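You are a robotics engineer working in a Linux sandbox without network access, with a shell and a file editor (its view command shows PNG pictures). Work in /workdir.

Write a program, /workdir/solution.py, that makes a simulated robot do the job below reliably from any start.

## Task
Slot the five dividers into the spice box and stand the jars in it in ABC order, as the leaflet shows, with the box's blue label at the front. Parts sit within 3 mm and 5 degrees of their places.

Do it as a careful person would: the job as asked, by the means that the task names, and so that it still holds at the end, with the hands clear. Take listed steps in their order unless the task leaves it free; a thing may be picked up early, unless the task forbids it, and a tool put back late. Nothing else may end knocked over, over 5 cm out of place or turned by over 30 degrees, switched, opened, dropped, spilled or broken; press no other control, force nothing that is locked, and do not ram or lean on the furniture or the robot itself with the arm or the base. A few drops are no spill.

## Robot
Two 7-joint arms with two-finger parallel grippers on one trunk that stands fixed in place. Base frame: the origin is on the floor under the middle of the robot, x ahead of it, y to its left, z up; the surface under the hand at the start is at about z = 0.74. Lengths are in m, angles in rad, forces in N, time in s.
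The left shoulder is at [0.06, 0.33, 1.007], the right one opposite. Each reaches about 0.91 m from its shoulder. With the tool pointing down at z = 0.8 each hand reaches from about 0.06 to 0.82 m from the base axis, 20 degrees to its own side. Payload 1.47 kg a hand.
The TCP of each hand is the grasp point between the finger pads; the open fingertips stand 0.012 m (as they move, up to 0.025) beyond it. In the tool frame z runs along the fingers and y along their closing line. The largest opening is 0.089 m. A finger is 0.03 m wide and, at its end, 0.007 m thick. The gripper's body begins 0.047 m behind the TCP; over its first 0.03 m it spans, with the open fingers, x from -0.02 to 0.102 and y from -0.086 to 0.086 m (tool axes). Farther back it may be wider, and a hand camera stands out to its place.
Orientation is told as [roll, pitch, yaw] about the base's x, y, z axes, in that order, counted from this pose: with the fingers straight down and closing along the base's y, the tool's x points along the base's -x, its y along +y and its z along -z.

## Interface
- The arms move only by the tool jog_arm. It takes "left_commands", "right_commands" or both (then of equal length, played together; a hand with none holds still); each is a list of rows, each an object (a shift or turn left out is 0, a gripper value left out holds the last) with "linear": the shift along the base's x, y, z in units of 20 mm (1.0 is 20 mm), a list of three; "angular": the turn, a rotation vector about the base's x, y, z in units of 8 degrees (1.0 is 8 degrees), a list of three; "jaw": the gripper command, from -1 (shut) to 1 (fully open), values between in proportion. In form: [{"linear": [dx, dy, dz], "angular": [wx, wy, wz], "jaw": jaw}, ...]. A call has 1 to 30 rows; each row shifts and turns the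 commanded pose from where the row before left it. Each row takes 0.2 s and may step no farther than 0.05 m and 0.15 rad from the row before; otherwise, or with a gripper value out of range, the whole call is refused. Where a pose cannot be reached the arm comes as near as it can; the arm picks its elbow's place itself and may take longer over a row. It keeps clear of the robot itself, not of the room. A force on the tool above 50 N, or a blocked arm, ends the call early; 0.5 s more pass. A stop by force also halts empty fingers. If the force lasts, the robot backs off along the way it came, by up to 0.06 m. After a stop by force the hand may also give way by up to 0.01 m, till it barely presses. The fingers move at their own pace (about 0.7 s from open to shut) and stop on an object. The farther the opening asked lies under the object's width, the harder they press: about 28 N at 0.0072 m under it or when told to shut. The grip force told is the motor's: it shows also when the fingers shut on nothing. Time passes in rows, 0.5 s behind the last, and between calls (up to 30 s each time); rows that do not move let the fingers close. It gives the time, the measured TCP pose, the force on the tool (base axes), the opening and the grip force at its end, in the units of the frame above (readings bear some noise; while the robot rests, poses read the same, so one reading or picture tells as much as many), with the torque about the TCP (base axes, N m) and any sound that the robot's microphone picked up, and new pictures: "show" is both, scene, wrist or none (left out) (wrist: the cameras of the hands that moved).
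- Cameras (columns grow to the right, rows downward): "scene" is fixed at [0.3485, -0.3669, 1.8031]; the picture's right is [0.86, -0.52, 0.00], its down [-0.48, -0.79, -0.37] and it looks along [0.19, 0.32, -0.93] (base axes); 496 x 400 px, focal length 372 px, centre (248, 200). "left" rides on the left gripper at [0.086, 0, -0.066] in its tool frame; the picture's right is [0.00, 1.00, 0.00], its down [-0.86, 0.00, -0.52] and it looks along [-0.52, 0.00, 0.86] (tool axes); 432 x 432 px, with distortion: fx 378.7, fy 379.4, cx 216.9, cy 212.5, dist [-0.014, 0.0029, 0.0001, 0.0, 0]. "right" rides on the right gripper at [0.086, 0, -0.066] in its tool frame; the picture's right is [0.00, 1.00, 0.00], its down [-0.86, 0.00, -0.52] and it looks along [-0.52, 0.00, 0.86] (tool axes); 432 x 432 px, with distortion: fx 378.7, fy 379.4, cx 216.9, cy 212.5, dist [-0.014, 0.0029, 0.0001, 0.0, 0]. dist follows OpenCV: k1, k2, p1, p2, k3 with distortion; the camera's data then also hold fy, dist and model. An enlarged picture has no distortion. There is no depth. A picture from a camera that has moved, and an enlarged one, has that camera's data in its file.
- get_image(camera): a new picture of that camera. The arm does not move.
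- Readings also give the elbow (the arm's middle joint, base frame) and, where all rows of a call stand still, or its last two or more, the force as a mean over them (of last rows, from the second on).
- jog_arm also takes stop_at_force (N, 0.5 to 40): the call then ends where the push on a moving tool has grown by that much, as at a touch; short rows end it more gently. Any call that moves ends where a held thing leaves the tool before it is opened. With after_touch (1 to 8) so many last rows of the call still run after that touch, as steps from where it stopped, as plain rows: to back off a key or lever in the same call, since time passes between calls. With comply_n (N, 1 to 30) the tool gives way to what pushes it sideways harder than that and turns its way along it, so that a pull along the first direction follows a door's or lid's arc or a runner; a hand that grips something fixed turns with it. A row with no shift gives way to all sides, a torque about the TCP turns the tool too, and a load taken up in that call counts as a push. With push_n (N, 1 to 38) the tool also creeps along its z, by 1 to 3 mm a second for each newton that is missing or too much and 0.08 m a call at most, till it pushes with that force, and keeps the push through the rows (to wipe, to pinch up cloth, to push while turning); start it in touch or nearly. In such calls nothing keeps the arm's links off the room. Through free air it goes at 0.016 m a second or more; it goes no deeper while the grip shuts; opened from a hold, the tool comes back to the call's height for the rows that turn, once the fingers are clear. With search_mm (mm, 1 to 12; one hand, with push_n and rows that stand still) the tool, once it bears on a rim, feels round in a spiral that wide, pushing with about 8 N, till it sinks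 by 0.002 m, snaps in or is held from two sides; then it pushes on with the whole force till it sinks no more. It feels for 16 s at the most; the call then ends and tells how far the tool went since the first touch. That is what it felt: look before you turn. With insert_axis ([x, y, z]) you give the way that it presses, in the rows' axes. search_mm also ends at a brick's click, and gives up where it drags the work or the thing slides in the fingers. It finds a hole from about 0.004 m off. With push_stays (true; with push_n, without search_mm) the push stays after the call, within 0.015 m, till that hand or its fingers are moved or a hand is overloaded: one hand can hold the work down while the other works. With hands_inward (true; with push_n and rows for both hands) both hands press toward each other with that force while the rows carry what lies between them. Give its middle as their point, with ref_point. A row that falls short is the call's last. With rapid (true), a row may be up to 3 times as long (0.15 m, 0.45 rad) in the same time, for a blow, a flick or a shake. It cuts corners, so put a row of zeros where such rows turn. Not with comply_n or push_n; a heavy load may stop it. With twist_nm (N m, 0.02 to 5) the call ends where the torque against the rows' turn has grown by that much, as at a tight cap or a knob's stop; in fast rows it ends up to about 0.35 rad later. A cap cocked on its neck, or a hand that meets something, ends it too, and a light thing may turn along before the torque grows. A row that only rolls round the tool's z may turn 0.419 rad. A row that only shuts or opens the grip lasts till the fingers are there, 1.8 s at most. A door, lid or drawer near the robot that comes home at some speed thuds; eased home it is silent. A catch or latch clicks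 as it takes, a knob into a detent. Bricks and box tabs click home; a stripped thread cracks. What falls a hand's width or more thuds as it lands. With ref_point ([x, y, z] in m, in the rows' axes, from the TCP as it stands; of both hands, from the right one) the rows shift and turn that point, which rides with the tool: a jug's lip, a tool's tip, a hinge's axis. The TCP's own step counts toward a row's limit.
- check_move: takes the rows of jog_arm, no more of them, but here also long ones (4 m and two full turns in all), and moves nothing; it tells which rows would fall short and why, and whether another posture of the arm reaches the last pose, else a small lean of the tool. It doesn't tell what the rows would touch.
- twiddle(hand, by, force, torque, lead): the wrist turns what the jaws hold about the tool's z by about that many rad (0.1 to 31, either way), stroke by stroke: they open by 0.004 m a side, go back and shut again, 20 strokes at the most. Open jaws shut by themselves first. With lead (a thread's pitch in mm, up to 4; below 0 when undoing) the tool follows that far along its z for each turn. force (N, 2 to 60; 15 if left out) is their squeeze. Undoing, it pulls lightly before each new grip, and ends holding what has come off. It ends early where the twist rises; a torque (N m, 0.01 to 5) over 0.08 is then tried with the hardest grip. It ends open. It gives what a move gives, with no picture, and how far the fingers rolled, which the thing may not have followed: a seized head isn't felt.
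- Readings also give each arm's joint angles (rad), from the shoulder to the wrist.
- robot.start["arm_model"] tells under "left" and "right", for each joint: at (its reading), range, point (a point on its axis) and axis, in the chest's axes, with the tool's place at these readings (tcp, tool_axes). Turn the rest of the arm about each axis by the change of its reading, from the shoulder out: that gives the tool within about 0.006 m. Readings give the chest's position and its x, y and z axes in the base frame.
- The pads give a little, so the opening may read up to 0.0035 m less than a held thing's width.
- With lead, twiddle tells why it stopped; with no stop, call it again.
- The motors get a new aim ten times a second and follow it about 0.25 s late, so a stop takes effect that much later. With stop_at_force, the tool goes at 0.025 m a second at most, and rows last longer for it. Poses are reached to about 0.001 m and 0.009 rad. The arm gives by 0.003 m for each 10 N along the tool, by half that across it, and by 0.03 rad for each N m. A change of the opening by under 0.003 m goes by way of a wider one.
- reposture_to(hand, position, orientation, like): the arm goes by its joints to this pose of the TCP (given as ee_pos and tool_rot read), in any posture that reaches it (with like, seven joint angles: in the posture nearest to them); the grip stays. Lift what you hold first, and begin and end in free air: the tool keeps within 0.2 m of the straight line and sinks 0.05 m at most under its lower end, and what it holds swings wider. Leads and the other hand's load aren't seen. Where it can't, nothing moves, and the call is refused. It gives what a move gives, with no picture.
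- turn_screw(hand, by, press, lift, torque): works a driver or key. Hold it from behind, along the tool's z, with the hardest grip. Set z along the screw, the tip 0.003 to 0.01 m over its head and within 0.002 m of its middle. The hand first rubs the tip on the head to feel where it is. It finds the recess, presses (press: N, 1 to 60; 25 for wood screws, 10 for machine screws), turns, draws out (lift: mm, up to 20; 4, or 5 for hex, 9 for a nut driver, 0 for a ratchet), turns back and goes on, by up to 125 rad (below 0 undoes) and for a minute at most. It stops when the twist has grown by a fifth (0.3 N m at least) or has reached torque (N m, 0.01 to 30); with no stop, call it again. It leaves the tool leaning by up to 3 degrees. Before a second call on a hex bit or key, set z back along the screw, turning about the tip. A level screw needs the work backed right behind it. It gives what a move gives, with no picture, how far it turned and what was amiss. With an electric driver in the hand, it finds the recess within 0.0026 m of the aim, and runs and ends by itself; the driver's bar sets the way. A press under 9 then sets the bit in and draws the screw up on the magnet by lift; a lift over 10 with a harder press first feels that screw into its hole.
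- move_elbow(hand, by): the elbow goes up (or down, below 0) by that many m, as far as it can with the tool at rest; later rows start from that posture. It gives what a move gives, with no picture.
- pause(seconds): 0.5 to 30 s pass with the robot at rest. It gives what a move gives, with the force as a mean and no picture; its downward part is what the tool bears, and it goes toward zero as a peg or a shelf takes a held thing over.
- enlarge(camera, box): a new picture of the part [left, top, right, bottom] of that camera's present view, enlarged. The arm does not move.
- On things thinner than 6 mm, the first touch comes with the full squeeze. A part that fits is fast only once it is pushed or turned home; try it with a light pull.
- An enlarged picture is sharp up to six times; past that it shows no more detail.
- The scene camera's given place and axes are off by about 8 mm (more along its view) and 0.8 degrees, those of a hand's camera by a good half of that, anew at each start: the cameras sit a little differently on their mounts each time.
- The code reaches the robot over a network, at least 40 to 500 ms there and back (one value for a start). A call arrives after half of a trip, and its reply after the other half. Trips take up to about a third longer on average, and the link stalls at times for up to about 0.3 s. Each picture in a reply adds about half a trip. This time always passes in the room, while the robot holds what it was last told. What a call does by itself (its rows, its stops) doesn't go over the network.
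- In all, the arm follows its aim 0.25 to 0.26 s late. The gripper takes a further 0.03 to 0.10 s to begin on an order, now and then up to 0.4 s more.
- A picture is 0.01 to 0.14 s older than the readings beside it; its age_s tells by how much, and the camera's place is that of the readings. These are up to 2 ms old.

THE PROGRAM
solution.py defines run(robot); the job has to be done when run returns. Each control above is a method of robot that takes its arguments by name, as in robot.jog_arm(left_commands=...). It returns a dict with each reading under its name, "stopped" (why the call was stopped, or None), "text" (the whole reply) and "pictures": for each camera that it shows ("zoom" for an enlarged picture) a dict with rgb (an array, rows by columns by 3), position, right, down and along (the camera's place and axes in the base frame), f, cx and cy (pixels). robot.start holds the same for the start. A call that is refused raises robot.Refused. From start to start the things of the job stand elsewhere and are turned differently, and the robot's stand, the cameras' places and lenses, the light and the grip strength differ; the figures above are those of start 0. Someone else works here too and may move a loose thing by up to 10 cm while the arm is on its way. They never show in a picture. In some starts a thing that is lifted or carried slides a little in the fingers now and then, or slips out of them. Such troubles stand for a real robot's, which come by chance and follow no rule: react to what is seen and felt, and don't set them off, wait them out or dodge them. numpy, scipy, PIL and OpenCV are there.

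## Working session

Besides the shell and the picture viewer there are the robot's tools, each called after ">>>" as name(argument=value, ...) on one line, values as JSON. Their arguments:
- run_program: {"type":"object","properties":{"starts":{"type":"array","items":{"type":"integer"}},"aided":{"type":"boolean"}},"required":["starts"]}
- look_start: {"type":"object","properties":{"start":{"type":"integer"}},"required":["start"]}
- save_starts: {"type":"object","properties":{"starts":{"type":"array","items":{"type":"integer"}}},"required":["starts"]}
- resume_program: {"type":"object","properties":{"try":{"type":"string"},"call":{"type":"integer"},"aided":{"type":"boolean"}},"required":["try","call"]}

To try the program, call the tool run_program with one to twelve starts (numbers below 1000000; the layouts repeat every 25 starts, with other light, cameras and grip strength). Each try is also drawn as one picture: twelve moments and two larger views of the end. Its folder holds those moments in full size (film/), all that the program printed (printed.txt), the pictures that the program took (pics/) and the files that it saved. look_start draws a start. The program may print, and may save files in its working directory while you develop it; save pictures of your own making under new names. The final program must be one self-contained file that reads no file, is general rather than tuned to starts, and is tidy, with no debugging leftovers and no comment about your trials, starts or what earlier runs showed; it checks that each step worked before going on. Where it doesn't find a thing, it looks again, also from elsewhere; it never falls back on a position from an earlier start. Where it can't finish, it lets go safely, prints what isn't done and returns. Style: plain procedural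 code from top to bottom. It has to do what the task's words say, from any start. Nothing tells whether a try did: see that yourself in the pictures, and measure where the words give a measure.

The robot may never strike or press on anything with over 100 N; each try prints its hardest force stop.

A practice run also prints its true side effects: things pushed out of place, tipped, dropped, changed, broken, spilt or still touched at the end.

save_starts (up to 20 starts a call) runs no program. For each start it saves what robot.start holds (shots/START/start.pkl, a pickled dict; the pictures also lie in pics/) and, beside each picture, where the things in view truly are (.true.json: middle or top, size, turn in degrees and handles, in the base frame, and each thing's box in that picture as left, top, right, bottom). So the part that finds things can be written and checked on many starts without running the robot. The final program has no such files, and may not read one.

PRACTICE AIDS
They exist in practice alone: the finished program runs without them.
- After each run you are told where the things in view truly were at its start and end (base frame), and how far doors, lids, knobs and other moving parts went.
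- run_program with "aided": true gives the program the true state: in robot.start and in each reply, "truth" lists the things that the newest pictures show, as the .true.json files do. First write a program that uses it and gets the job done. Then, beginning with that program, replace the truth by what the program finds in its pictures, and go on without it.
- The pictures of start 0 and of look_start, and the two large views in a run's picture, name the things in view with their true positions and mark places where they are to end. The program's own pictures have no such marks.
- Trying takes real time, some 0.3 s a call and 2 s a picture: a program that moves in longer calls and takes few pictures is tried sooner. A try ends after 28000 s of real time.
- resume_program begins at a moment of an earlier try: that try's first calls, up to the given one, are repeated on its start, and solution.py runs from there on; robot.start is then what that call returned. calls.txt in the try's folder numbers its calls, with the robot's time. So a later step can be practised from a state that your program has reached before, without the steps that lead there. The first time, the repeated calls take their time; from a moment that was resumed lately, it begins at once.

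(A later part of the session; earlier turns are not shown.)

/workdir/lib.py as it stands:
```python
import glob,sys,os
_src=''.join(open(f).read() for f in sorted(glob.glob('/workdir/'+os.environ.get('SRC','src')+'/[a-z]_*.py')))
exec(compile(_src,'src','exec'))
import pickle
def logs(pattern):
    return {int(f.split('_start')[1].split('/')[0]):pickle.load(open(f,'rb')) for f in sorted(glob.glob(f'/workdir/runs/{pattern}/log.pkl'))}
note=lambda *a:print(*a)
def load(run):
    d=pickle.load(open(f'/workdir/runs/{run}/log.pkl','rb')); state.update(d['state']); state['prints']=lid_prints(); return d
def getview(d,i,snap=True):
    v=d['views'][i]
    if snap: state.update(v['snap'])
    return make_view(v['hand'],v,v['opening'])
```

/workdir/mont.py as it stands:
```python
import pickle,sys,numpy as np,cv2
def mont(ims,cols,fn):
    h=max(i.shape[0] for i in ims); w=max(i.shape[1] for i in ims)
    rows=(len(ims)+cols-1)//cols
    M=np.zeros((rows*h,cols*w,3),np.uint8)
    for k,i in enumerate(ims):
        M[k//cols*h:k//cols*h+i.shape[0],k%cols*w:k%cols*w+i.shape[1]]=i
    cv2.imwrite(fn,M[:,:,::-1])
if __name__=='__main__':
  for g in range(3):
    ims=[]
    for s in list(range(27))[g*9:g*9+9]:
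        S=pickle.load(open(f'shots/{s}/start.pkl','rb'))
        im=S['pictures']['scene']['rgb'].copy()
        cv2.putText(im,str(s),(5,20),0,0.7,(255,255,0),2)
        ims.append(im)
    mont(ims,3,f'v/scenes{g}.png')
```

View /workdir/v/a.png

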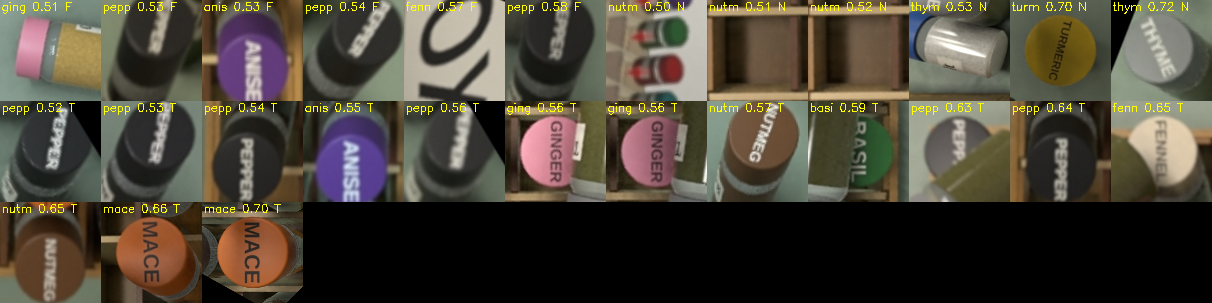

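```bash
cd /workdir; ls; wc -l src/*; cat t41.py; echo ------; cat t42.py
```

```text
b0.pkl
b1.pkl
bench.py
build.py
cal0.py
cal26.npy
cases.pkl
dv.py
e1.py
e2.py
e3.py
e4.py
e5.py
e6.py
e7.py
ed.py
explib.py
j0.pkl
j1.pkl
jcases.pkl
lib.py
lids.pkl
mkexp.py
mont.py
ortho_hand.py
p.py
pics
pl1.py
prep.py
rec.sh
runs
shots
show.py
solution.py
src
src_bak_023
src_bak_028
src_bak_031
start0
summ.py
t1.py
t10.py
t11.py
t12.py
t13.py
t14.py
t15.py
t16.py
t17.py
t18.py
t19.py
t2.py
t20.py
t21.py
t22.py
t23.py
t24.py
t25.py
t26.py
t27.py
t28.py
t29.py
t3.py
t30.py
t31.py
t32.py
t33.py
t34.py
t35.py
t36.py
t37.py
t38.py
t39.py
t4.py
t40.py
t41.py
t42.py
t5.py
t6.py
t7.py
t8.py
t9.py
truthlib.py
v
x1.py
x2.py
x3.py
x4.py
   98 src/a_head.py
  120 src/b_geom.py
  145 src/c_move.py
   85 src/d_pics.py
   32 src/dbg.py
  123 src/e_find.py
  104 src/f_lids.py
  109 src/g_room.py
  199 src/g_spot.py
  173 src/h_look.py
  162 src/h_pick.py
  246 src/i_jars.py
  103 src/j_box.py
  168 src/k_div.py
   32 src/z_run.py
 1899 total
from lib import *
import lib
from multiprocessing import Pool
cv2.setNumThreads(1)
def one(f):
    d=load(f[5:]); out=[]; box0=d['views'][16]['snap']['box']
    for i,w in enumerate(d['views']):
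        tag=w['tag']
        if tag.startswith(('take_part','lower_','hand_over','slide')) or 'truth' not in w: continue
        if i>16 and i%2: continue
        v=getview(d,i); state['mount']=d['state']['mount']; state['table shade']=d['state']['table shade']
        if i<14: state['box']=next(x['snap']['box'] for x in d['views'][12:] if x['snap'].get('box') is not None)
        if tag.endswith('look_over') and v['hand']=='left' and False: continue
        for fl in (TABLE,BOX_FLOOR):
            for c in round_places(v,fl+JAR_HEIGHT):
                if in_box(c)!=(fl==BOX_FLOOR): continue
                c=centre_lid(v,c); fits,yaws=read_lid(v,c); b=fits.argmax()
                if fits[b]<0.45: continue
                name=list(JARS)[b]; T=[t for t in w['truth'] if t['name']==name+' jar']
                ok=bool(T and T[0]['tilt']<8 and np.linalg.norm(np.array(T[0]['centre'])+[0,0,0.039]-c)<0.012) if T or len(w['truth'])<16 else None
                ring=np.array([toward(a) for a in np.radians(np.arange(0,360,10))])
                out.append((f[5:],i,tag,name,ok,float(fits[b]),float(state['dbg'][0][b]),float(np.linalg.norm(c-v['origin'])),np.clip(colours_at(v,grid_points((0.03,0.03),0.0006,0)[::-1]+c)[0],0,255).astype(np.uint8) if fits[b]<0.72 else None,T[0]['tilt'] if T else None))
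    return out
if __name__=='__main__':
    R=sum(Pool(2).map(one,sorted(glob.glob('runs/029_*')+glob.glob('runs/034_*')+glob.glob('runs/031_*')),1),[]); pickle.dump(R,open('lids.pkl','wb'))
------
import pickle,numpy as np,cv2
from mont import mont
R=pickle.load(open('lids.pkl','rb')); ims=[]
for r in sorted([r for r in R if r[8] is not None and r[5]>0.5 and (r[4] is not False or r[3]!='nutmeg')],key=lambda r:(str(r[4]),r[5])):
    im=r[8].copy(); cv2.putText(im,f"{r[3][:4]} {r[5]:.2f} {str(r[4])[0]}",(1,10),0,0.38,(255,255,0),1); ims.append(im)
mont(ims,12,'v/a.png')
t=[r for r in R if r[3]=='mace' and r[4]]; print(sorted((round(r[5],2),round(r[6],2),r[0][-3:],r[2][:12]) for r in t)[:12])
```

```bash
cd /workdir; cat src/a_head.py; grep -n "LID_FIT\|read_lid\|def " src/*.py | head -200
```

```text
"""Slot the five dividers into the spice box and stand the jars in it in ABC order.

The hand cameras are first calibrated on the box. The box is then drawn to where the arms reach it, with its
label to the front. The parts go in in the leaflet's order; each is looked at before it is taken and after it
is placed. A part that has been moved or has slipped is searched for, picked up as it lies and set right.
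Lengths are in m and angles in rad, in the base frame unless said otherwise.
"""
import functools
import itertools
import math

import cv2
import numpy as np
from scipy.ndimage import binary_closing, binary_erosion, binary_opening, gaussian_filter1d
from scipy.optimize import least_squares
from scipy.spatial.transform import Rotation

TABLE = 0.74
WALL_HEIGHT = 2.0
UP = np.array([0.0, 0.0, 1.0])

# The box's own frame: x along its length, y from the label's side to the back.
BOX_HALF = np.array([0.1235, 0.0945])
BOX_RIM = TABLE + 0.052
BOX_FLOOR = TABLE + 0.012
BOX_WALL = 0.01
BOX_FRONT_YAW = -math.pi / 2
PITCH = 0.058

DIVIDER_LENGTH = {"long": 0.233, "short": 0.175}
DIVIDER_HEIGHT = 0.040
DIVIDER_THICK = 0.005
RACKED_TOP = TABLE + 0.046

# Where the notches lie along a divider, and heights (from its middle) at which their sides show.
NOTCHES = {"long": ((-PITCH, 0.0, PITCH), (0.006, 0.015)), "short": ((-PITCH / 2, PITCH / 2), (-0.004, -0.01, -0.016))}

RACK_PITCH = 0.04
RACK_ORDER = ("short", "long", "short", "long", "short")
GROOVES = [("long", (0.0, PITCH / 2, 0.0)), ("long", (0.0, -PITCH / 2, 0.0)), ("short", (-PITCH, 0.0, math.pi / 2)),
           ("short", (0.0, 0.0, math.pi / 2)), ("short", (PITCH, 0.0, math.pi / 2))]

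JAR_RADIUS = 0.0215
JAR_HEIGHT = 0.078
LID_RADIUS = 0.0211
LID_FIT = 0.56
PRINT_WIDTH = 0.0376

# The space before, the width of and the space after each letter of the lids' type, where a capital is 69 high.
LETTERS = {"A": (2, 68, 2), "B": (7, 61, 4), "C": (4, 65, 3), "D": (7, 61, 4), "E": (7, 56, 4), "F": (7, 50, 4),
           "G": (4, 67, 7), "H": (7, 58, 7), "I": (7, 14, 7), "L": (7, 51, 3), "M": (7, 69, 7), "N": (7, 58, 7),
           "P": (7, 56, 4), "R": (7, 63, 2), "S": (3, 60, 4), "T": (1, 59, 1), "U": (6, 60, 6), "Y": (2, 63, 2)}

# In ABC order: the lid's shade against the table's, and whether its print is lighter (1) or darker (-1) than it.
JARS = {"anise": ((0.45, 0.74, -0.3), 1), "basil": ((-0.53, -0.48, -0.5), 1), "chilli": ((1.0, 0.08, -0.3), 1),
        "dill": ((-0.66, 0.12, -0.3), 1), "fennel": ((0.13, -0.01, 0.4), -1), "ginger": ((0.48, 0.25, 0.2), -1),
        "mace": ((0.68, -0.67, 0.0), -1), "nutmeg": ((0.36, -0.12, -0.2), 1), "pepper": ((0.1, 0.1, -0.8), 1),
        "salt": ((-0.3, 0.62, -0.3), 1), "thyme": ((0.09, 0.12, 0.0), 1), "turmeric": ((0.26, -1.33, 0.1), -1)}

# The shades of the spices, against the table's.
SPICES = {"anise": (0.3, -0.4, -0.8), "basil": (-0.06, -0.62, -0.8), "chilli": (1.05, -0.22, -0.8),
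          "dill": (-0.09, -0.53, -0.65), "fennel": (0.14, -0.45, -0.45), "ginger": (0.29, -0.42, -0.1),
          "mace": (0.6, -0.75, -0.45), "nutmeg": (0.48, -0.38, -0.9), "pepper": (0.17, -0.03, -1.15),
          "salt": (0.11, 0.07, 0.15), "thyme": (0.06, -0.45, -0.75), "turmeric": (0.45, -1.15, -0.2)}

# The shade of each divider's wood, and the way it drifts from glare to shadow.
WOODS = {"long": ((0.44, -0.2, -0.4), (0.24, -0.42)), "short": ((0.24, -0.22, 0.2), (0.1, -0.3))}

# For each stage of the search for a part's pose: the edges' blur (pixels), the guesses kept and the step.
SEARCH_STAGES = [(4.0, 300, 0.003), (2.5, 100, 0.002), (1.5, 40, 0.001), (0.8, 12, 0.0005), (0.6, 4, 0.00025)]

SHOULDER = {"left": np.array([0.06, 0.33, 1.007]), "right": np.array([0.06, -0.33, 1.007])}
SIDE = {"left": 1, "right": -1}
PLAIN_POSTURE = [0.18, -0.4, 0.0, 2.1, 0.0, 0.9, 0.0]
FULL_OPENING = 0.089
CAMERA_PLACE = np.array([0.086, 0.0, -0.066])
CAMERA_SLANT = 0.543
EASY_STRETCH = 0.625
FULL_STRETCH = 0.644
WRIST_RANGE = math.radians(155)

TRAVEL_HEIGHT = 0.89
TURNING_HEIGHT = 0.93
MEETING_POINT = np.array([0.5, 0.0, 0.98])
JAR_OPENING = 0.055
DIVIDER_OPENING = 0.028
DIVIDER_LIFT = 0.085

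MAP_MIDDLE = np.array([0.64, 0.0, 0.0])
MAP_HALF = (0.44, 0.76)
MAP_PIXEL = 0.004
SURVEY_SPOTS = {"left": [(0.52, 0.33), (0.78, 0.33), (0.78, 0.05)],
                "right": [(0.52, -0.05), (0.78, -0.2), (0.58, -0.38)]}
FAR_AWAY = [9.0] * 3 + [0.0] * 4

state = {}


src/a_head.py:46:LID_FIT = 0.56
src/b_geom.py:3:def wrap(angle):
src/b_geom.py:7:def unit(vector):
src/b_geom.py:11:def toward(angle):
src/b_geom.py:15:def angle_of(vector):
src/b_geom.py:19:def at_height(point, z):
src/b_geom.py:23:def rotation(vector):
src/b_geom.py:27:def turn_between(axes_from, axes_to):
src/b_geom.py:31:def place(pose, points):
src/b_geom.py:36:def local(pose, points):
src/b_geom.py:40:def combine(pose, inner):
src/b_geom.py:45:def on_thing(pose, grasp, rise=0.0):
src/b_geom.py:50:def shifted(tool, shift):
src/b_geom.py:54:def tool_axes(heading, lean=(0.0, 0.0)):
src/b_geom.py:59:def heading_and_lean(axes):
src/b_geom.py:64:def bearing(hand, point):
src/b_geom.py:68:def wrist_angle(hand, point, axes):
src/b_geom.py:73:def wrist_span(hand, point, axes):
src/b_geom.py:79:def wrist_bend(hand, point, axes):
src/b_geom.py:87:def reaches(hand, point, axes, limit=EASY_STRETCH):
src/b_geom.py:92:def fingertip(opening):
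src/b_geom.py:97:def hand_blocks(opening):
src/b_geom.py:115:def block_points(low, high, spacing):
src/c_move.py:3:def other(hand):
src/c_move.py:7:def reading(hand, name):
src/c_move.py:11:def tool_pose(hand):
src/c_move.py:16:def row(shift=(0.0, 0.0, 0.0), turn=(0.0, 0.0, 0.0)):
src/c_move.py:20:def jog(hand, rows, **options):
src/c_move.py:31:def leg(hand, start, goal, wrist, speed):
src/c_move.py:51:def route(hand, goals, speed):
src/c_move.py:62:def move(hand, goals, speed=0.2, opening=None, rest=0, **options):
src/c_move.py:73:def set_opening(hand, opening):
src/c_move.py:78:def miss(hand, goal):
src/c_move.py:84:def settle(hand, goal, within=0.0008, tries=4):
src/c_move.py:97:def by_way_of(hand, goal, height):
src/c_move.py:102:def straighten(hand):
src/c_move.py:121:def travel(hand, goal, height=TRAVEL_HEIGHT, speed=0.2, opening=None, within=0.006):
src/c_move.py:132:def park(hand):
src/c_move.py:138:def use(hand):
src/d_pics.py:3:def make_view(hand, picture, opening):
src/d_pics.py:20:def camera(view, mount=None):
src/d_pics.py:26:def project(view, points, mount=None):
src/d_pics.py:34:def sample(image, pixels):
src/d_pics.py:39:def grid_points(half, pixel, z):
src/d_pics.py:45:def colours_at(view, points):
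src/d_pics.py:51:def shade(rgb):
src/d_pics.py:57:def table_shade(views):
src/d_pics.py:65:def shades_at(view, points):
src/d_pics.py:71:def edge_slopes(rgb):
src/d_pics.py:78:def is_wood(shades):
src/d_pics.py:82:def is_bare(shades):
src/dbg.py:4:def note(*a):
src/dbg.py:7:def keep(hand, p, held):
src/dbg.py:10:def snapshot():
src/dbg.py:14:    def __init__(s, r): s.r = r; s.Refused = r.Refused; s.start = r.start
src/dbg.py:15:    def __getattr__(s, n):
src/dbg.py:16:        def f(**k):
src/dbg.py:24:def run(robot):
src/e_find.py:3:def table_grid(z):
src/e_find.py:7:def wood_map(views, z):
src/e_find.py:16:def best_match(field, pattern):
src/e_find.py:28:def box_pattern(x, y):
src/e_find.py:33:def rack_pattern(x, y):
src/e_find.py:39:def outline(half, z, end_span, side_span, count):
src/e_find.py:52:def box_outline():
src/e_find.py:56:def divider_outline(kind):
src/e_find.py:61:def wood_edges(view, pose, shape, reach):
src/e_find.py:87:def edge_errors(views, edges, pose, shape, mount=None):
src/e_find.py:92:def fit_outline(views, pose, shape, reaches_in_turn=(0.008, 0.003, 0.0015)):
src/e_find.py:104:def calibrate(hand, views, pose, box_known):
src/e_find.py:114:        def errors(x):
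src/f_lids.py:3:def word_picture(word):
src/f_lids.py:15:def lid_prints():
src/f_lids.py:29:def lid_spots(z):
src/f_lids.py:34:def fine_detail(marks):
src/f_lids.py:41:def round_places(view, z):
src/f_lids.py:56:def centre_lid(view, centre):
src/f_lids.py:72:def read_lid(view, centre):
src/f_lids.py:92:def lids_in(view, z):
src/f_lids.py:97:        fits, yaws = read_lid(view, centre)
src/f_lids.py:100:        if fits[best] > max(LID_FIT, found.get(name, (0, 0))[1]):
src/g_room.py:3:def prism(pose, half, top, radius=0.0):
src/g_room.py:8:def box_prisms(box):
src/g_room.py:17:def rack_prisms():
src/g_room.py:22:def divider_prism(kind, pose):
src/g_room.py:26:def cell(name):
src/g_room.py:31:def in_box(point, margin=0.0):
src/g_room.py:35:def lid_height(pose):
src/g_room.py:39:def jar_prism(pose):
src/g_room.py:43:def obstacles(without=None):
src/g_room.py:51:def thinner(prisms, by):
src/g_room.py:56:def gaps(points, prisms):
src/g_room.py:65:def on_map(field, points):
src/g_room.py:71:def hand_points(opening):
src/g_room.py:76:def room(tool, opening, prisms):
src/g_room.py:85:def map_table(views):
src/g_room.py:103:def free_spots(prisms):
src/g_spot.py:3:def grips_on(point, slopes, up, depth, width, plunge=0.0):
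src/g_spot.py:18:def divider_model(kind):
src/g_spot.py:40:def jar_model(name):
src/g_spot.py:61:def rim_model():
src/g_spot.py:67:def edge_field(view, prisms):
src/g_spot.py:79:def likeness(view, colour, drift, allowed):
src/g_spot.py:87:def smoothed(field, blur):
src/g_spot.py:92:def pose_scores(view, field, paints, model, centres, axes, least_seen=1.0):
src/g_spot.py:111:def sunk(model, centres, axes, prisms):
src/g_spot.py:121:def edge_guesses(view, field, paints, model, random, count=20000):
src/g_spot.py:141:def nudged(centres, axes, size, model, random):
src/g_spot.py:151:def slid_in_depth(centres, axes, size, model, views, random):
src/g_spot.py:159:def locate(views, model, prisms):
src/g_spot.py:168:    def rate(centres, axes, fields):
src/g_spot.py:191:def seen_shift(view, model, pose, direction, most):
src/h_look.py:3:def look(hand):
src/h_look.py:9:def view_pose(hand, target, distance, wrist=0.0, slant=(0.0, 0.0)):
src/h_look.py:23:def look_at(hand, target, distance, wrist=0.0, slant=(0.0, 0.0)):
src/h_look.py:35:def nearer_hand(point):
src/h_look.py:39:def look_over(hand, spots):
src/h_look.py:43:def spot_box(views):
src/h_look.py:49:def calibrate_hand(hand, views, box_known):
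src/h_look.py:67:def label_share(views, side):
src/h_look.py:80:def find_label(views):
src/h_look.py:97:def measure_box(hand):
src/h_look.py:113:def spot_rack(views):
src/h_look.py:120:def find_rack(guess):
src/h_look.py:135:def note_jars(views):
src/h_look.py:151:def survey():
src/h_pick.py:3:def holds(hand, width):
src/h_pick.py:8:def withdraw(hand, opening):
src/h_pick.py:16:def on_part(pose, grip):
src/h_pick.py:21:def backed(tool, distance):
src/h_pick.py:25:def effort(hand, pose, grip, prisms):
src/h_pick.py:40:def ways_to_grip(model, pose, prisms):
src/h_pick.py:49:def resting_poses(hand, model, grip, up, near, prisms):
src/h_pick.py:63:def plan_pick(model, pose, prisms, onward):
src/h_pick.py:84:def take_part(hand, model, pose, grip, lift):
src/h_pick.py:114:def put_part_down(hand, grip, poses):
src/h_pick.py:127:def look_around(spot, turn):
src/h_pick.py:134:def find_part(model, key, near):
src/i_jars.py:3:def grasp_as_made(hand, pose):
src/i_jars.py:11:def jar_grasps(tilt):
src/i_jars.py:17:def on_jar(pose, grasp):
src/i_jars.py:21:def before_jar(tool):
src/i_jars.py:26:def carried(tool, grasp):
src/i_jars.py:31:def jar_ease(hand, pose, grasp, prisms):
src/i_jars.py:41:def plan_into_cell(name):
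src/i_jars.py:55:def plan_aside(name, keep_clear=()):
src/i_jars.py:73:def right_jar(name, pose):
src/i_jars.py:98:def find_jar(name, near):
src/i_jars.py:112:def take_jar(hand, name, grasp):
src/i_jars.py:142:def lower_jar(hand, grasp, goal):
src/i_jars.py:155:def set_jar_down(hand, name, grasp, goal):
src/i_jars.py:173:def shift_jar(name, plan):
src/i_jars.py:182:def make_room(key, spot, keep_clear):
src/i_jars.py:194:def set_aside(name, keep_clear=()):
src/i_jars.py:204:def in_place(name, within):
src/i_jars.py:212:def stand_jar(name):
src/i_jars.py:231:def stand_jars():
src/j_box.py:3:def box_is_handy(box, limit):
src/j_box.py:9:def box_way(start, goal, turning):
src/j_box.py:20:def swept(way):
src/j_box.py:24:def jars_in_way(way):
src/j_box.py:30:def way_is_open(way):
src/j_box.py:40:def plan_wall_grasp(way):
src/j_box.py:56:def plan_slide():
src/j_box.py:73:def slide_box(way, hand, grasp):
src/j_box.py:89:def bring_box_to_front():
src/k_div.py:3:def standing(pose, top):
src/k_div.py:8:def plan_handover(giver, grip, taker, new_grip):
src/k_div.py:20:def ways_into(model, groove, prisms):
src/k_div.py:35:def measure_divider(key):
src/k_div.py:49:def hand_over(giver, grip, meeting, new_grip):
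src/k_div.py:71:def wiggle(hand, yaw, along, across, push):
src/k_div.py:81:def lower_divider(hand, grip, seat):
src/k_div.py:105:def press_divider(hand, kind, groove):
src/k_div.py:118:def move_divider(model, key, pose, groove):
src/k_div.py:146:def fit_divider(kind, spot):
src/z_run.py:3:def give_up(why):
src/z_run.py:15:def run(robot):
```

```bash
cd /workdir; cat src/b_geom.py src/c_move.py src/d_pics.py src/f_lids.py
```

```text
# ---------------------------------------------------------------- geometry

def wrap(angle):
    return (angle + math.pi) % (2 * math.pi) - math.pi


def unit(vector):
    return vector / (np.linalg.norm(vector, axis=-1, keepdims=True) + 1e-12)


def toward(angle):
    return np.array([math.cos(angle), math.sin(angle), 0.0])


def angle_of(vector):
    return math.atan2(vector[1], vector[0])


def at_height(point, z):
    return np.array([point[0], point[1], z])


def rotation(vector):
    return Rotation.from_rotvec(vector).as_matrix()


def turn_between(axes_from, axes_to):
    return Rotation.from_matrix(axes_to @ axes_from.T).as_rotvec()


def place(pose, points):
    """Points of a standing thing's own frame (z as in the base frame) in the base frame; pose is x, y, yaw."""
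    return np.asarray(points, float) @ rotation(pose[2] * UP).T + [pose[0], pose[1], 0.0]


def local(pose, points):
    return (np.asarray(points, float) - [pose[0], pose[1], 0.0]) @ rotation(pose[2] * UP)


def combine(pose, inner):
    """A pose given in a standing thing's frame, in the base frame."""
    return np.r_[place(pose, at_height(inner, 0))[:2], wrap(pose[2] + inner[2])]


def on_thing(pose, grasp, rise=0.0):
    """The tool pose for a grasp (point, axes) given in a standing thing's frame."""
    return place(pose, grasp[0]) + rise * UP, rotation(pose[2] * UP) @ grasp[1]


def shifted(tool, shift):
    return tool[0] + shift, tool[1]


def tool_axes(heading, lean=(0.0, 0.0)):
    """Tool axes with the camera's side toward heading and the fingers swung from straight down toward lean."""
    return rotation([lean[1], -lean[0], 0.0]) @ rotation(heading * UP) @ np.diag([1.0, -1.0, -1.0])


def heading_and_lean(axes):
    lean = unit(axes[:2, 2]) * math.acos(np.clip(-axes[2, 2], -1, 1))
    return angle_of(rotation([-lean[1], lean[0], 0.0]) @ axes[:, 0]), lean


def bearing(hand, point):
    return angle_of(point[:2] - SHOULDER[hand][:2])


def wrist_angle(hand, point, axes):
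    """How far the last joint is from the middle of its range, roughly."""
    return wrap(heading_and_lean(axes)[0] - bearing(hand, point))


def wrist_span(hand, point, axes):
    """The vector from the shoulder to the wrist for a tool pose; the straight arm has 0.649."""
    span = point - 0.2468 * axes[:, 2] - SHOULDER[hand]
    return span - 0.076 * unit(span - (span @ axes[:, 2]) * axes[:, 2])


def wrist_bend(hand, point, axes):
    """How far the tool is bent down from the forearm, roughly; near zero the wrist flips over."""
    span = wrist_span(hand, point, axes)
    length = np.linalg.norm(span)
    forearm = math.acos(np.clip((length ** 2 + 0.0346) / (0.702 * length), -1, 1)) - math.asin(span[2] / length)
    return math.atan2(-axes[2, 2], axes[:2, 2] @ unit(span[:2])) - forearm - 0.22


def reaches(hand, point, axes, limit=EASY_STRETCH):
    return (0.25 < np.linalg.norm(wrist_span(hand, point, axes)) < limit and wrist_bend(hand, point, axes) > 0.12
            and abs(wrist_angle(hand, point, axes)) < WRIST_RANGE)


def fingertip(opening):
    """How far the fingertips stand beyond the TCP."""
    return float(np.interp(opening, [0.0, 0.03, 0.05, 0.07, 0.089], [0.025, 0.025, 0.023, 0.019, 0.012]))


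def hand_blocks(opening):
    """The hand as blocks (low corner, high corner) in the tool frame, the fingers' parts first."""
    tip, pad = fingertip(opening), opening / 2
    knuckle = 0.054 + 0.38 * opening
    finger = [((-0.015, pad, tip - 0.042), (0.015, pad + 0.007, tip)),
              ((-0.009, pad + 0.007, tip - 0.046), (0.009, pad + 0.013, tip - 0.010)),
              ((-0.015, pad - 0.002, tip - 0.075), (0.015, pad + 0.018, tip - 0.041)),
              ((-0.007, pad, tip - 0.075), (0.007, pad + 0.030, tip - 0.052)),
              ((-0.007, pad, tip - 0.095), (0.007, knuckle, tip - 0.062))]
    mirrored = [((low[0], -high[1], low[2]), (high[0], -low[1], high[2])) for low, high in finger]
    body = [((-0.025, -0.053, -0.085), (0.025, 0.053, -0.047)),
            ((-0.058, -0.053, -0.125), (0.040, 0.053, -0.083)),
            ((-0.040, -0.055, -0.295), (0.040, 0.055, -0.125)),
            ((0.072, -0.016, -0.100), (0.112, 0.016, -0.062)),
            ((0.040, -0.006, -0.125), (0.080, 0.006, -0.090))]
    return np.array(finger + mirrored + body)


def block_points(low, high, spacing):
    ticks = [np.linspace(a, b, int(math.ceil((b - a) / spacing)) + 1) for a, b in zip(low, high)]
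    grid = np.stack(np.meshgrid(*ticks, indexing="ij"), -1).reshape(-1, 3)
    return grid[((grid == low) | (grid == high)).any(1)]


# ---------------------------------------------------------------- moving

def other(hand):
    return "right" if hand == "left" else "left"


def reading(hand, name):
    return state["reply"][hand + "_" + name]


def tool_pose(hand):
    axes = Rotation.from_euler("xyz", reading(hand, "tool_rot")).as_matrix() @ np.diag([-1.0, 1.0, -1.0])
    return np.array(reading(hand, "ee_pos")), axes


def row(shift=(0.0, 0.0, 0.0), turn=(0.0, 0.0, 0.0)):
    return {"linear": [float(v) / 0.02 for v in shift], "angular": [math.degrees(v) / 8 for v in turn]}


def jog(hand, rows, **options):
    """Play rows on one hand; gives why it was stopped, or None."""
    for first in range(0, len(rows), 30):
        part = {hand + "_commands": rows[first:first + 30]}
        state["reply"] = state["robot"].jog_arm(**part, **options)
        if state["reply"]["stopped"]:
            state["aim"][hand] = tool_pose(hand)
            break
    return state["reply"]["stopped"]


def leg(hand, start, goal, wrist, speed):
    """Tool poses, a row apart, from start to goal; the wrist stays within its range. Gives its last angle too."""
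    (heading, lean), (_, goal_lean) = heading_and_lean(start[1]), heading_and_lean(goal[1])
    swing = wrap(bearing(hand, goal[0]) - bearing(hand, start[0]))
    turn = wrist_angle(hand, *goal) - wrist + swing
    if abs(wrap(turn)) < 0.2:
        turn = wrap(turn)
    upright = np.allclose(start[1][2], goal[1][2], atol=0.06)
    if upright:
        goal_lean = rotation(-turn * UP)[:2, :2] @ goal_lean
    angle = np.linalg.norm(goal_lean - lean) + abs(turn)
    steps = max(np.linalg.norm(goal[0] - start[0]) / (0.2 * speed), angle / 0.135, 1e-6)
    weights = np.ones(math.ceil(steps)) if steps < 2 else np.r_[0.35, 0.7, np.ones(math.ceil(steps) - 2), 0.7, 0.35]
    poses = []
    for t in np.cumsum(weights) / weights.sum():
        swung = rotation(upright * t * turn * UP)[:2, :2] @ (lean + t * (goal_lean - lean))
        poses.append((start[0] + t * (goal[0] - start[0]), tool_axes(heading + t * turn, swung)))
    return poses, wrist + turn - swing


def route(hand, goals, speed):
    start = state["aim"][hand]
    joint = reading(hand, "joint angles")[6] * SIDE[hand]
    wrist = joint + wrap(wrist_angle(hand, *start) - joint)
    poses = [start]
    for goal in goals:
        more, wrist = leg(hand, poses[-1], goal, wrist, speed)
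        poses += more
    return poses


def move(hand, goals, speed=0.2, opening=None, rest=0, **options):
    """Take the tool through the goals (point, axes); gives why it was stopped, or None."""
    poses = route(hand, goals, speed)
    rows = [row(b[0] - a[0], turn_between(a[1], b[1])) for a, b in zip(poses, poses[1:])]
    rows += [row() for _ in range(rest)]
    if opening is not None:
        rows[0]["jaw"] = 2 * opening / FULL_OPENING - 1
    state["aim"][hand] = poses[-1]
    return jog(hand, rows, **options)


def set_opening(hand, opening):
    jog(hand, [{"jaw": 2 * opening / FULL_OPENING - 1}])
    return reading(hand, "gripper_width")


def miss(hand, goal):
    """How far the tool is from a pose, with its turn counted at a divider's length."""
    point, axes = tool_pose(hand)
    return np.linalg.norm(np.r_[goal[0] - point, 0.1 * turn_between(axes, goal[1])])


def settle(hand, goal, within=0.0008, tries=4):
    """Correct the tool's pose by its readings, since the joints stick a little; gives why it was stopped."""
    for _ in range(tries):
        note('  settle', hand, (1000 * (goal[0] - tool_pose(hand)[0])).round(1), np.degrees(turn_between(tool_pose(hand)[1], goal[1])).round(2))  #dbg
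        if miss(hand, goal) < within:
            break
        state["aim"][hand] = tool_pose(hand)
        if move(hand, [goal], rest=1):
            return state["reply"]["stopped"]
    state["aim"][hand] = goal
    return None


def by_way_of(hand, goal, height):
    ends = state["aim"][hand], goal
    return [(at_height(point, height), axes) for point, axes in ends if point[2] < height - 0.002] + [goal]


def straighten(hand):
    """Bring the arm back to its plain posture, from which the elbow drifts with every move."""
    note('  straighten', hand, reading(hand, "joint angles"))  #dbg
    robot, goal = state["robot"], (np.array([0.5, 0.25 * SIDE[hand], 1.05]), tool_axes(0.0))
    if move(hand, by_way_of(hand, goal, 0.93), rest=1):
        return state["reply"]["stopped"]
    for _ in range(2):
        try:
            state["reply"] = robot.reposture_to(hand=hand, position=goal[0].tolist(), orientation=[0.0, 0.0, math.pi],
                                                like=PLAIN_POSTURE)
            break
        except robot.Refused:
            note('  REFUSED', reading(hand, "joint angles"))  #dbg
            state["reply"] = robot.move_elbow(hand=hand, by=0.3)
    state["aim"][hand] = tool_pose(hand)
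    note('  straightened', hand, reading(hand, "joint angles"))  #dbg
    return state["reply"]["stopped"]


def travel(hand, goal, height=TRAVEL_HEIGHT, speed=0.2, opening=None, within=0.006):
    """Go to a tool pose by way of a safe height; gives why the tool did not get there, or None."""
    for again in (False, True):
        if again and straighten(hand) or move(hand, by_way_of(hand, goal, height), speed, opening, rest=1):
            return state["reply"]["stopped"]
        if miss(hand, goal) < within or not settle(hand, goal, within, 2) and miss(hand, goal) < within:
            return None
        note('  travel missed', hand, goal[0].round(3), round(miss(hand, goal), 4), reading(hand, "joint angles"))  #dbg
    return "out of reach"


def park(hand):
    goal = np.array([0.28, 0.51 * SIDE[hand], 1.05]), tool_axes(0.7 * SIDE[hand])
    if miss(hand, goal) > 0.05:
        travel(hand, goal, 0.95, within=0.05)


def use(hand):
    """Get the other arm out of this one's way, and this one into a posture with room in its joints."""
    park(other(hand))
    joints = reading(hand, "joint angles")
    if abs(joints[2]) > 1.0 or abs(joints[4]) > 1.3 or joints[5] < 0:
        straighten(hand)


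# ---------------------------------------------------------------- pictures

def make_view(hand, picture, opening):
    """A picture with its camera's data and a mask of the pixels that the fingers leave clear."""
    axes = np.stack([picture["right"], picture["down"], picture["along"]], 1)
    view = {"hand": hand, "rgb": picture["rgb"].astype(np.float32), "origin": np.array(picture["position"]),
            "axes": Rotation.from_matrix(axes).as_matrix(), "dist": picture.get("dist", (0.0, 0.0)),
            "focal": np.array([picture["f"], picture.get("fy", picture["f"])]),
            "centre": np.array([picture["cx"], picture["cy"]]) - 0.5}
    tool = view["axes"] @ (rotation([0.0, -CAMERA_SLANT, 0.0]) @ rotation(math.pi / 2 * UP)).T
    clear = np.zeros(view["rgb"].shape[:2], np.float32)
    clear[3:-3, 3:-3] = 1
    for low, high in hand_blocks(opening)[:10]:
        corners = view["origin"] + (block_points(low - 0.003, high + 0.003, 1.0) - CAMERA_PLACE) @ tool.T
        cv2.fillConvexPoly(clear, cv2.convexHull(project(view, corners).astype(np.int32)), 0)
    view["clear"] = clear
    return view


def camera(view, mount=None):
    """The camera's place and axes, corrected by its mount's shift and turn and by the table's true height."""
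    mount = state["mount"][view["hand"]] if mount is None else mount
    return view["origin"] + view["axes"] @ mount[:3] + mount[6] * UP, view["axes"] @ rotation(mount[3:6])


def project(view, points, mount=None):
    origin, axes = camera(view, mount)
    seen = (points - origin) @ axes
    flat = seen[..., :2] / np.maximum(seen[..., 2:], 0.01)
    square = np.minimum((flat ** 2).sum(-1, keepdims=True), 1.5)
    return flat * (1 + view["dist"][0] * square + view["dist"][1] * square ** 2) * view["focal"] + view["centre"]


def sample(image, pixels):
    grid = pixels.reshape(-1, pixels.shape[-2], 2).astype(np.float32)
    return cv2.remap(image, grid, None, cv2.INTER_LINEAR).reshape(pixels.shape[:-1] + image.shape[2:])


def grid_points(half, pixel, z):
    """A level grid around the origin: rows along y, columns along x."""
    x, y = (pixel * np.arange(-round(h / pixel), round(h / pixel) + 1) for h in half)
    return np.stack(np.broadcast_arrays(x[None], y[:, None], z), -1)


def colours_at(view, points):
    """The picture's colours at these points, and whether each is in clear view."""
    pixels = project(view, points)
    return sample(view["rgb"], pixels), sample(view["clear"], pixels) > 0.99


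def shade(rgb):
    """A colour as logarithms: red over green, blue over green, and brightness."""
    logs = np.log(rgb + 6.0)
    return np.stack([logs[..., 0] - logs[..., 1], logs[..., 2] - logs[..., 1], np.log(rgb.mean(-1) + 6.0)], -1)


def table_shade(views):
    """The commonest shade in these pictures, which is the table's."""
    shades = np.concatenate([shade(cv2.blur(v["rgb"], (5, 5)))[v["clear"] > 0][::7] for v in views])
    counts, reds, blues = np.histogram2d(shades[:, 0], shades[:, 1], 60, [(-0.6, 0.6), (-0.6, 0.6)])
    red, blue = np.unravel_index(cv2.blur(counts, (3, 3)).argmax(), counts.shape)
    return np.median(shades[np.hypot(shades[:, 0] - reds[red], shades[:, 1] - blues[blue]) < 0.1], 0)


def shades_at(view, points):
    """The shade against the table's at these points, and whether each is in clear view."""
    rgb, seen = colours_at(view, points)
    return shade(rgb) - state["table shade"][view["hand"]], seen


def edge_slopes(rgb):
    """How steeply brightness and colour change, squared, as complex numbers of twice the slope's angle."""
    logs = cv2.GaussianBlur(np.log(rgb + 12.0), (0, 0), 0.8)
    shades = np.dstack([logs[..., 1], 2 * (logs[..., 0] - logs[..., 1]), 2 * (logs[..., 2] - logs[..., 1])])
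    return ((np.gradient(shades, axis=1) + 1j * np.gradient(shades, axis=0)) ** 2).sum(2)


def is_wood(shades):
    return (shades[..., 0] > 0.13) & (shades[..., 1] < np.minimum(shades[..., 0] - 0.27, 0.02))


def is_bare(shades):
    return np.hypot(shades[..., 0], shades[..., 1]) < 0.085


# ---------------------------------------------------------------- finding the jars

def word_picture(word):
    """A word in bold capitals, 69 pixels high."""
    letters = []
    for letter in word.upper():
        drawn = cv2.putText(np.zeros((120, 120), np.uint8), letter, (20, 90), cv2.FONT_HERSHEY_SIMPLEX, 2.6, 255, 14)
        left, top, width, height = cv2.boundingRect(drawn)
        before, ink, after = LETTERS[letter]
        glyph = cv2.resize(drawn[top:top + height, left:left + width], (ink, 69))
        letters.append(np.pad(glyph, ((20, 20), (before, after))))
    return np.hstack(letters).astype(np.float32)


def lid_prints():
    """Each jar's name as printed on its lid, at every turn in steps of 6 degrees, for correlating."""
    prints = []
    for name, (_, ink) in JARS.items():
        word = word_picture(name)
        size = np.array(word.shape[::-1])
        word = cv2.GaussianBlur(word if ink > 0 else cv2.erode(word, np.ones((5, 5))), (0, 0), size[0] / 60)
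        for yaw in np.radians(np.arange(0, 360, 6)):
            spots = local((0, 0, yaw), lid_spots(0))[:, :2] * [1, -1] * size[0] / PRINT_WIDTH + size / 2
            marks = ink * sample(word, spots[None])[0]
            prints.append(marks)
    return fine_detail(np.array(prints)).reshape(len(JARS), 60, -1)


def lid_spots(z):
    grid = grid_points((0.02, 0.02), 0.0008, z)
    return grid[np.hypot(grid[..., 0], grid[..., 1]) < 0.0195]


def fine_detail(marks):
    """Brightness over a lid (last axis) without the slow changes that the light makes, scaled to length one."""
    x, y, _ = 50 * lid_spots(0).T
    slow = np.linalg.qr(np.c_[np.ones_like(x), x, y, x * y, x * x, y * y])[0]
    return unit(marks - marks @ slow @ slow.T)


def round_places(view, z):
    """Where the picture shows a lid-sized circle at this height."""
    origin, axes = camera(view)
    distance = max((z - origin[2]) / min(axes[2, 2], -0.5), 0.05)
    grid = grid_points((0.8 * distance,) * 2, 0.001, z) + at_height(origin + 1.25 * distance * axes[:, 2], 0)
    rgb, seen = colours_at(view, grid)
    slope = edge_slopes(rgb)
    slope *= cv2.erode(seen.astype(np.uint8), np.ones((5, 5))) / (np.abs(slope) + 0.0006)
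    x, y, _ = grid_points((0.025, 0.025), 0.001, 0).transpose(2, 0, 1)
    ring = np.exp(-((np.hypot(x, y) - LID_RADIUS) / 0.001) ** 2 + 2j * np.arctan2(y, x))
    ring /= np.abs(ring).sum()
    score = cv2.filter2D(slope.real, -1, ring.real) + cv2.filter2D(slope.imag, -1, ring.imag)
    return grid[(score > 0.42) & (score == cv2.dilate(score, np.ones((13, 13))))]


def centre_lid(view, centre):
    """Move a lid's middle till its circle lies on the edge that stands against the background."""
    normals = np.array([toward(angle) for angle in np.radians(np.arange(0, 360, 6))])
    for reach in (0.003, 0.0015):
        steps = np.linspace(-reach, reach, 25)
        rgb, seen = colours_at(view, centre + (LID_RADIUS + steps)[:, None] * normals[:, None])
        change = np.linalg.norm(gaussian_filter1d(rgb, 0.0004 / (steps[1] - steps[0]), 1, 1, mode="nearest"), axis=2)
        weight = np.maximum(change - 0.7 * change.max(1, keepdims=True), 1e-9)
        edge = (weight * steps).sum(1) / weight.sum(1)
        good = seen.all(1) & (normals @ (camera(view)[0] - centre) < JAR_RADIUS)
        shift = least_squares(lambda s: np.r_[normals[good, :2] @ s - edge[good], 0.1 * s], [0.0, 0.0],
                              loss="cauchy", f_scale=0.0003, x_scale=0.001).x
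        centre = centre + at_height(shift, 0)
    return centre


def read_lid(view, centre):
    """How well a lid fits each jar by its print and its colour, and the yaw that each reading gives."""
    shifts = grid_points((0.001, 0.001), 0.0005, 0).reshape(-1, 1, 3)
    blur = 0.0005 * view["focal"][0] / np.linalg.norm(centre - view["origin"])
    softened = cv2.GaussianBlur(view["rgb"], (0, 0), math.sqrt(max(blur ** 2 - 0.5, 0.01)))
    rgb, seen = colours_at(dict(view, rgb=softened), lid_spots(0) + centre + shifts)
    if seen.mean() < 0.97:
        return np.full(len(JARS), -1.0), np.zeros(len(JARS))
    match = (state["prints"] @ fine_detail(rgb.mean(2)).T).max(2)
    jars, turn = np.arange(len(JARS)), match.argmax(1)
    before, peak, after = (match[jars, (turn + k) % 60] for k in (-1, 0, 1))
    yaws = np.radians(6 * (turn + 0.5 * (after - before) / (2 * peak - before - after + 1e-9)))
    colour = np.median(shade(rgb), (0, 1)) - state["table shade"][view["hand"]]
    wanted = np.array([lid_shade for lid_shade, _ in JARS.values()])
    glare = np.clip((wanted[:, :2] @ colour[:2]) / (wanted[:, :2] ** 2).sum(1), 0.4, 1.3)
    misfit = np.c_[colour[:2] - glare[:, None] * wanted[:, :2], 0.2 * (colour[2] - wanted[:, 2])]
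    state['dbg']=(peak,colour,peak-match[jars,(turn+30)%60])  #dbg
    return peak - np.clip(0.7 * np.linalg.norm(misfit, axis=1) - 0.05, 0, 0.35), yaws


def lids_in(view, z):
    """The lids that a picture shows at this height, as (name, pose, fit)."""
    found = {}
    for centre in round_places(view, z):
        centre = centre_lid(view, centre)
        fits, yaws = read_lid(view, centre)
        best = fits.argmax()
        name = list(JARS)[best]
        if fits[best] > max(LID_FIT, found.get(name, (0, 0))[1]):
            found[name] = (np.r_[centre[:2], wrap(yaws[best])], fits[best])
    return found
```

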